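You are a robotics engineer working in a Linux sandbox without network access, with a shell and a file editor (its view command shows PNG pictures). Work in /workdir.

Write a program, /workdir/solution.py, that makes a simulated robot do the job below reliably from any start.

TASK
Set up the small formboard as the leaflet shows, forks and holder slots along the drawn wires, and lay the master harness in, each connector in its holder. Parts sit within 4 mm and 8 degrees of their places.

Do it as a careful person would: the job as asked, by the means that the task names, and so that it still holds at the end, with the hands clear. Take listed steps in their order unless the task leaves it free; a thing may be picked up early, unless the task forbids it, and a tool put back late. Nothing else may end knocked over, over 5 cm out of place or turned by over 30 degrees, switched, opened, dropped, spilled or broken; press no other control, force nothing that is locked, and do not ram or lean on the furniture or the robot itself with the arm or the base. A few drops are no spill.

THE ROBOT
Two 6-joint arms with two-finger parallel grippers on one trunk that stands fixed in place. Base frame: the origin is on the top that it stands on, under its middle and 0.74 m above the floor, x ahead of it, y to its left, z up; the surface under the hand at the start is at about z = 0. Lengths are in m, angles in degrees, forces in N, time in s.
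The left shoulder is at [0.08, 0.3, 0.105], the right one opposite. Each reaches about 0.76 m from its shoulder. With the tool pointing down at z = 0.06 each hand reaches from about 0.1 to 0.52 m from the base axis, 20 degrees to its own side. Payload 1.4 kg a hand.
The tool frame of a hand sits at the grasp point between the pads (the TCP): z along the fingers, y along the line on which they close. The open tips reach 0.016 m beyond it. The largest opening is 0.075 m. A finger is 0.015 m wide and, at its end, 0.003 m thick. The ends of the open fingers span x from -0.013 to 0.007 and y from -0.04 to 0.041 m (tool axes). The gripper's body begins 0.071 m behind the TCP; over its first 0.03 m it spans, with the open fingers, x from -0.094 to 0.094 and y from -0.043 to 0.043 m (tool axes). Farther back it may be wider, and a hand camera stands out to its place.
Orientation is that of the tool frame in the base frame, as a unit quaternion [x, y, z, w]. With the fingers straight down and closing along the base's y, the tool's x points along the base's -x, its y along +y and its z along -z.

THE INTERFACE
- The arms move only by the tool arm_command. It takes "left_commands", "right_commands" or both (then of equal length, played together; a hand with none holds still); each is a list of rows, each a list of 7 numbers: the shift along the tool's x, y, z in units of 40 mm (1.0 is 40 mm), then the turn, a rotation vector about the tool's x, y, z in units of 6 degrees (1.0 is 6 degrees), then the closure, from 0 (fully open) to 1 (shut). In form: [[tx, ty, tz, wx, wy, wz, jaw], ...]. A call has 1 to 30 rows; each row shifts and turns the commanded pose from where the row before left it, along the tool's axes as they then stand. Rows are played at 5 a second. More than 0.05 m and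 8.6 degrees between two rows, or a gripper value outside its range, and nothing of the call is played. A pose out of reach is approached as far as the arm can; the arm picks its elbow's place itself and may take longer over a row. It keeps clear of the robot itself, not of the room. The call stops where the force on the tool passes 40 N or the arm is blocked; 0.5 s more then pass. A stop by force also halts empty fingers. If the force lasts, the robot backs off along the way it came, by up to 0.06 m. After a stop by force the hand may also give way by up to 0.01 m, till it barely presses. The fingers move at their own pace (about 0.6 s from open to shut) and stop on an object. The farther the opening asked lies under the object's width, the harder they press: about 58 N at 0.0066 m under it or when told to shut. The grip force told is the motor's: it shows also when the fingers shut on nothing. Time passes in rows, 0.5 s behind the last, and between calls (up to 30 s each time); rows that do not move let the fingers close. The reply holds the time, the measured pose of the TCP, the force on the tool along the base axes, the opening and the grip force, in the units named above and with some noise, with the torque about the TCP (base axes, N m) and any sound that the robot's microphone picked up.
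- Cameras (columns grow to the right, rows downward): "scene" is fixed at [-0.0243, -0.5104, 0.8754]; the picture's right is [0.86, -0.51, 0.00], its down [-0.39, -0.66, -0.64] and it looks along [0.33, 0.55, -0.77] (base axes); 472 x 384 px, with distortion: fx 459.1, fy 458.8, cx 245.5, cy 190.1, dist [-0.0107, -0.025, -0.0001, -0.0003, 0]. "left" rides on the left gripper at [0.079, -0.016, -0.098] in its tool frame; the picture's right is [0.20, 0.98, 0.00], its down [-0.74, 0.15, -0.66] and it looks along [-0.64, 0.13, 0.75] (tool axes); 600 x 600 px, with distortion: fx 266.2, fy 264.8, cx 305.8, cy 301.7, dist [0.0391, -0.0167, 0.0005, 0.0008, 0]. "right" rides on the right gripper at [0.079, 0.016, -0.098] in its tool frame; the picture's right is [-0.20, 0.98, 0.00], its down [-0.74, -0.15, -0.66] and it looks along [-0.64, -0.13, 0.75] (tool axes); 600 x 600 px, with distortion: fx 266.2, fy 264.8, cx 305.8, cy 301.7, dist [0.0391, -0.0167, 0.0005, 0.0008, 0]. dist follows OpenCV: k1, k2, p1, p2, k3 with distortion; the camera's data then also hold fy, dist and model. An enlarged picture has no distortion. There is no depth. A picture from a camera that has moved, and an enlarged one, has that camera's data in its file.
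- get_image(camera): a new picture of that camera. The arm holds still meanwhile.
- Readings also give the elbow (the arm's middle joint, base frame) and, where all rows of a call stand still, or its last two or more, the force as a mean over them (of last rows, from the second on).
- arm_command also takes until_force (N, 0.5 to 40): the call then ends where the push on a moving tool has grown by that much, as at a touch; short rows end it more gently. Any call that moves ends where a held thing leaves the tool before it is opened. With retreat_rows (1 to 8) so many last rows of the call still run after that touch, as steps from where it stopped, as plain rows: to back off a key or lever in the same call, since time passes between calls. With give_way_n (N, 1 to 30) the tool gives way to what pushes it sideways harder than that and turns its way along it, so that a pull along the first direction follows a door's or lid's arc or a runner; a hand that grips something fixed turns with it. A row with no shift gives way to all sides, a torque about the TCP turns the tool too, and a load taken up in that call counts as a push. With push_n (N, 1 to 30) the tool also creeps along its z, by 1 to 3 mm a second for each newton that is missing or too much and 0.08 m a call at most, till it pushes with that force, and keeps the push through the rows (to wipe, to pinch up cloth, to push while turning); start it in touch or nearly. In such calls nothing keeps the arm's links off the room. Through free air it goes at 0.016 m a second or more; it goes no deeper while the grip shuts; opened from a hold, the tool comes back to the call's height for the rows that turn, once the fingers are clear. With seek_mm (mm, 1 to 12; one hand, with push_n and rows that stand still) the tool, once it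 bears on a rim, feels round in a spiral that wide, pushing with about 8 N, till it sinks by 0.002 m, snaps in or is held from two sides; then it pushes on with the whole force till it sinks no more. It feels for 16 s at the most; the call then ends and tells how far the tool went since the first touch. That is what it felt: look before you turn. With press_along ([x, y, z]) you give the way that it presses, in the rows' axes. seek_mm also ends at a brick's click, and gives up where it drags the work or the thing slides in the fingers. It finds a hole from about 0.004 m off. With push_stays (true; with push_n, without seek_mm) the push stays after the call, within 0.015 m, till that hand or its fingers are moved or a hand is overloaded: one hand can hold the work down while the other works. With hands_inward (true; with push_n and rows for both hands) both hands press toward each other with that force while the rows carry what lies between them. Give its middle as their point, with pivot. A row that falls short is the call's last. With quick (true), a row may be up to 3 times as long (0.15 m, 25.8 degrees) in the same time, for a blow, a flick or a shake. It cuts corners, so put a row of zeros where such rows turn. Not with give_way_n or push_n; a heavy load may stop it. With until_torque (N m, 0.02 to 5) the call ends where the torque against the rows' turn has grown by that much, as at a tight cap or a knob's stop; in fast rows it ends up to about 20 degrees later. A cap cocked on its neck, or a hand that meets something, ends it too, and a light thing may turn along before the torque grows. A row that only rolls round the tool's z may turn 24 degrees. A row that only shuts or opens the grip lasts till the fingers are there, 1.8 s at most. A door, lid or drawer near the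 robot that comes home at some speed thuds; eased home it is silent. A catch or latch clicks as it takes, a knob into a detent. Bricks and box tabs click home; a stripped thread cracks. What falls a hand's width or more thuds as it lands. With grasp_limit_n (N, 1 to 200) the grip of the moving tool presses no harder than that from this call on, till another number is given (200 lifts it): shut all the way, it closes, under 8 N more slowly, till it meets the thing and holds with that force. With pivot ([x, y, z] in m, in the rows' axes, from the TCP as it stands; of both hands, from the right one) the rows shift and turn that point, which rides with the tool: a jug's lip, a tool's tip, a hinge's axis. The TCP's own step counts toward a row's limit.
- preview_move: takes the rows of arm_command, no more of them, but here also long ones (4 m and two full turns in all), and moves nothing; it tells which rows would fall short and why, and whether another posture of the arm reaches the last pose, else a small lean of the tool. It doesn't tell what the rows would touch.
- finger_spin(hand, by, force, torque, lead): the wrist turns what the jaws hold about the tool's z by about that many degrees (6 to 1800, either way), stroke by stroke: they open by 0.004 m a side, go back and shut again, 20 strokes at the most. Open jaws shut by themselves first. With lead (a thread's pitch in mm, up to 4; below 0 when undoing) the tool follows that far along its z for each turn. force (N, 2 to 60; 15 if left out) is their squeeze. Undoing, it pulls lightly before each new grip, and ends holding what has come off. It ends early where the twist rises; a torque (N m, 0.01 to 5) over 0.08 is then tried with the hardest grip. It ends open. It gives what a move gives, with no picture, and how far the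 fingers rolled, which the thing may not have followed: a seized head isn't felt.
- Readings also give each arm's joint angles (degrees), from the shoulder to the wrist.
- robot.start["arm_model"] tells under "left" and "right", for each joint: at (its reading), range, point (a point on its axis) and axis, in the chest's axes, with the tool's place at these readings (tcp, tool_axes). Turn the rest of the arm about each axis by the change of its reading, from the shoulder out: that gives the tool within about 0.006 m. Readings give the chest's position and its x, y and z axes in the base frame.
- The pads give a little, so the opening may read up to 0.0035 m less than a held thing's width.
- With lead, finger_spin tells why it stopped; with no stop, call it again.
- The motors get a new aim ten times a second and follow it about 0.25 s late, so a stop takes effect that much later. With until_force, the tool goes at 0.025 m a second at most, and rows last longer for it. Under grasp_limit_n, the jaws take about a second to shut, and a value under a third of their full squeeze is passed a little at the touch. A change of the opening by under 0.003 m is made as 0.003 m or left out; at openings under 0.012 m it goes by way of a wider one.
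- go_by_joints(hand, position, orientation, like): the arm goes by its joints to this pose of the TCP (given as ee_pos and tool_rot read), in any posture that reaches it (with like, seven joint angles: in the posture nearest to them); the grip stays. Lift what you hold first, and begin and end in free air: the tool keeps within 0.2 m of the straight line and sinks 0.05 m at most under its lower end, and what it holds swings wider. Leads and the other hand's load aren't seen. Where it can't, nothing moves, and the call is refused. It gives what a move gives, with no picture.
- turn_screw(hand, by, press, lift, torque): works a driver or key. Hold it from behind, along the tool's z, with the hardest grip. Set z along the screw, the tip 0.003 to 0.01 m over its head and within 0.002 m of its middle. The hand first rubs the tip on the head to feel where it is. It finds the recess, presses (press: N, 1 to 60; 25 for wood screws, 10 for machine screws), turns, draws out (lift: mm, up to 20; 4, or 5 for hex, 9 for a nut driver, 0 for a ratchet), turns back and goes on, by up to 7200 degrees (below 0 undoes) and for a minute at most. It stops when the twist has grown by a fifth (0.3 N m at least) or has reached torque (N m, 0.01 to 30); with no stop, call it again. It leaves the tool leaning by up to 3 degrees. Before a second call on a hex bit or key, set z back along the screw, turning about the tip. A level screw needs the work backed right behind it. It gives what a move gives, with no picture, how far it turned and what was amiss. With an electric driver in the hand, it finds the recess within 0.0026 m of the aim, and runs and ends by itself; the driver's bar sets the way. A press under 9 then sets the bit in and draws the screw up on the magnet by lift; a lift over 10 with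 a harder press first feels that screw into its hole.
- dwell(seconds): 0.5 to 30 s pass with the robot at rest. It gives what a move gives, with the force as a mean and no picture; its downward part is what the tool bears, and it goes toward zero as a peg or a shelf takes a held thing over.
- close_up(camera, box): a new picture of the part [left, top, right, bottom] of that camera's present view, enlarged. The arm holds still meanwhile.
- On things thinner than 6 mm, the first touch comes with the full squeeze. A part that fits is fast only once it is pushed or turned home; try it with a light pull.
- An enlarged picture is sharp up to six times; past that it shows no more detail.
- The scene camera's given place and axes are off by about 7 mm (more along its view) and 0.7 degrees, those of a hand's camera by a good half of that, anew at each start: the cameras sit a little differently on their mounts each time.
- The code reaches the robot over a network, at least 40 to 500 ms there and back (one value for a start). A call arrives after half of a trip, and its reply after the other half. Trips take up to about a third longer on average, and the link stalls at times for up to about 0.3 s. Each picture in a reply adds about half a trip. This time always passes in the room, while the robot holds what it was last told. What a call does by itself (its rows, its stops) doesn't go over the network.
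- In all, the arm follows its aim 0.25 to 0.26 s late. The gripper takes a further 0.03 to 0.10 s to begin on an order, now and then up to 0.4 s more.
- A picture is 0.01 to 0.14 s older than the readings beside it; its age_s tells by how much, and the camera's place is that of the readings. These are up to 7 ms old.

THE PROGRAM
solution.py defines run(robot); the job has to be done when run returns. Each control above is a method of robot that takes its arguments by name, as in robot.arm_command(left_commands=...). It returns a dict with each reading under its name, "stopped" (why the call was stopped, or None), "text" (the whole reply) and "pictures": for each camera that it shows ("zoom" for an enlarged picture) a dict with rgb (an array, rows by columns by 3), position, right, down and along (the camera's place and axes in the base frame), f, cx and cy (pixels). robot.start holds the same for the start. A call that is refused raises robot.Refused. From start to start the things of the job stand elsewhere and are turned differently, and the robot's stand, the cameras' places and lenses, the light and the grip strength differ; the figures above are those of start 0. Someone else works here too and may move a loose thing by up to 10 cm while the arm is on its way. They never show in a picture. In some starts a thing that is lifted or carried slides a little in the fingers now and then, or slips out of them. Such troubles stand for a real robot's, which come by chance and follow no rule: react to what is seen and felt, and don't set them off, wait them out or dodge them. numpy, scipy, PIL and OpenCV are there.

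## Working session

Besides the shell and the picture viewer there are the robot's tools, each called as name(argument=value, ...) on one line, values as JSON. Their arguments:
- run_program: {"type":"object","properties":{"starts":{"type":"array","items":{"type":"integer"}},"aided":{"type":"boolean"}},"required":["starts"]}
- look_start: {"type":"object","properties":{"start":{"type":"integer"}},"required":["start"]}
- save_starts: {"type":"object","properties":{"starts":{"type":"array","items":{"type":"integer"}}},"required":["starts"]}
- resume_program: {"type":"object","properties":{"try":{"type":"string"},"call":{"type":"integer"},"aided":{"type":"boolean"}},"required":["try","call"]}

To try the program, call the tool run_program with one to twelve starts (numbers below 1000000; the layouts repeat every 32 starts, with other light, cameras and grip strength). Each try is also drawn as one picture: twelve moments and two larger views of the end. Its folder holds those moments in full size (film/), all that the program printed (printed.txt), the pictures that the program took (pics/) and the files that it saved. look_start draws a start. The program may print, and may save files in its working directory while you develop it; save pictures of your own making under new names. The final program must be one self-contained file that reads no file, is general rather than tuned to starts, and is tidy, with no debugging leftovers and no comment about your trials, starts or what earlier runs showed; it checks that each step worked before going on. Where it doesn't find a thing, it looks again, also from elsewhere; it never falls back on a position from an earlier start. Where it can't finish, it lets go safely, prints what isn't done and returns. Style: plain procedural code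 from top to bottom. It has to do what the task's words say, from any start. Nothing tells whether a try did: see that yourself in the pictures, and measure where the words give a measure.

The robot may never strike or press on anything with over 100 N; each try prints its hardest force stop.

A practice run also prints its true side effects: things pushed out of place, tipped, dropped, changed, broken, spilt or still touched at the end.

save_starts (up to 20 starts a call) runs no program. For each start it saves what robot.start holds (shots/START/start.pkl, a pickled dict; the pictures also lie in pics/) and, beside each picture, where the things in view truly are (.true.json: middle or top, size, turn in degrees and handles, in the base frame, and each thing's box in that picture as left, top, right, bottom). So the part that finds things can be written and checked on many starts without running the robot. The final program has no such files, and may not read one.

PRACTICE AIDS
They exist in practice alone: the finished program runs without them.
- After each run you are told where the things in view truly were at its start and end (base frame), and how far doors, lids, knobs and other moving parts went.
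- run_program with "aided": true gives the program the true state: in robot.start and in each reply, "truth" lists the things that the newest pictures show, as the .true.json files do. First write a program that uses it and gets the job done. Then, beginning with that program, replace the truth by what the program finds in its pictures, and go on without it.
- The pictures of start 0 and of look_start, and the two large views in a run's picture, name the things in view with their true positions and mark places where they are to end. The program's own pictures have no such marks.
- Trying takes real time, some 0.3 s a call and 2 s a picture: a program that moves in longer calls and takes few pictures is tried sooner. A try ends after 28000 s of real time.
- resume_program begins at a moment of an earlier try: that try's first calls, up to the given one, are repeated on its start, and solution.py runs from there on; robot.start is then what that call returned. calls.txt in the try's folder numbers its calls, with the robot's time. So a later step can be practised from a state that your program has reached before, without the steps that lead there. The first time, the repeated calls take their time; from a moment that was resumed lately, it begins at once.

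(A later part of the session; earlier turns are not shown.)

View /workdir/dev/v/m.png

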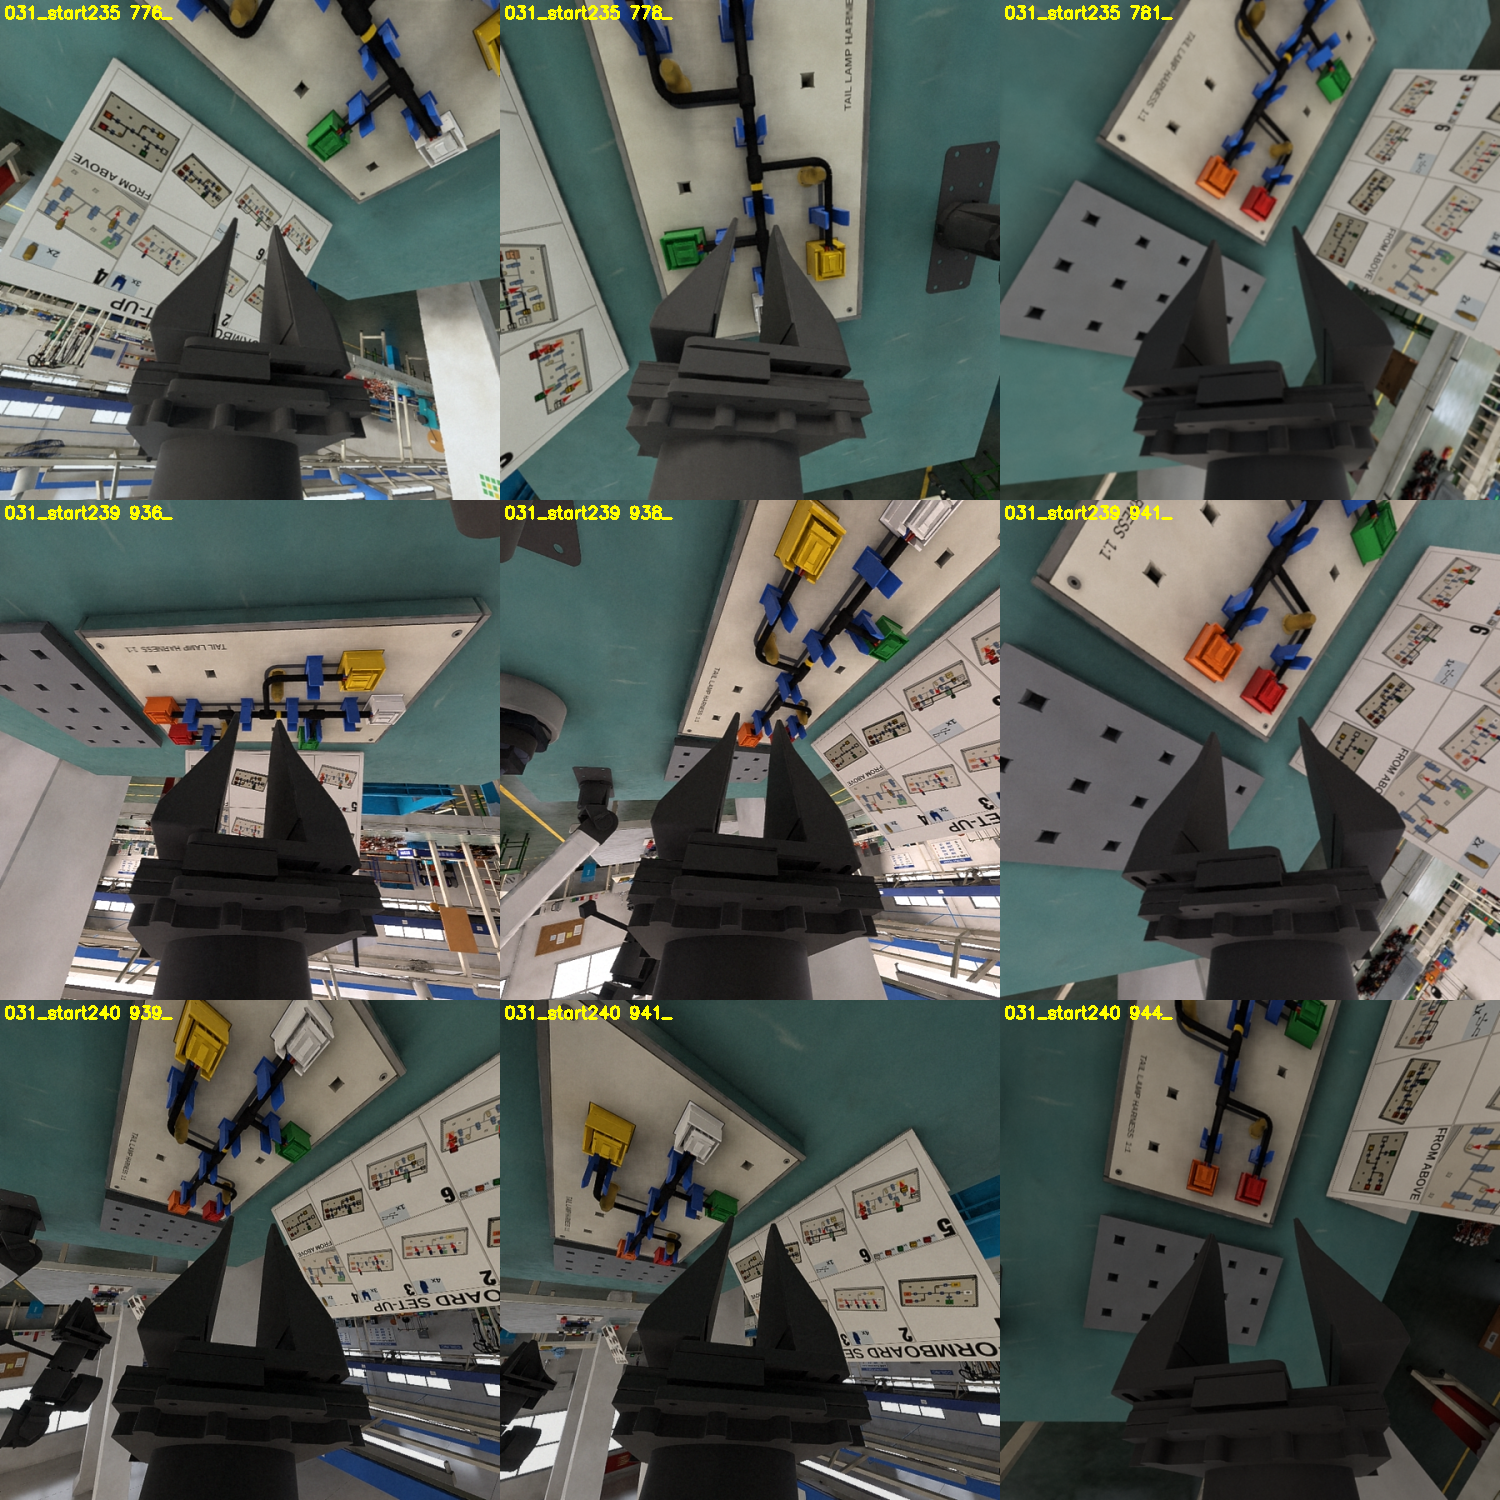

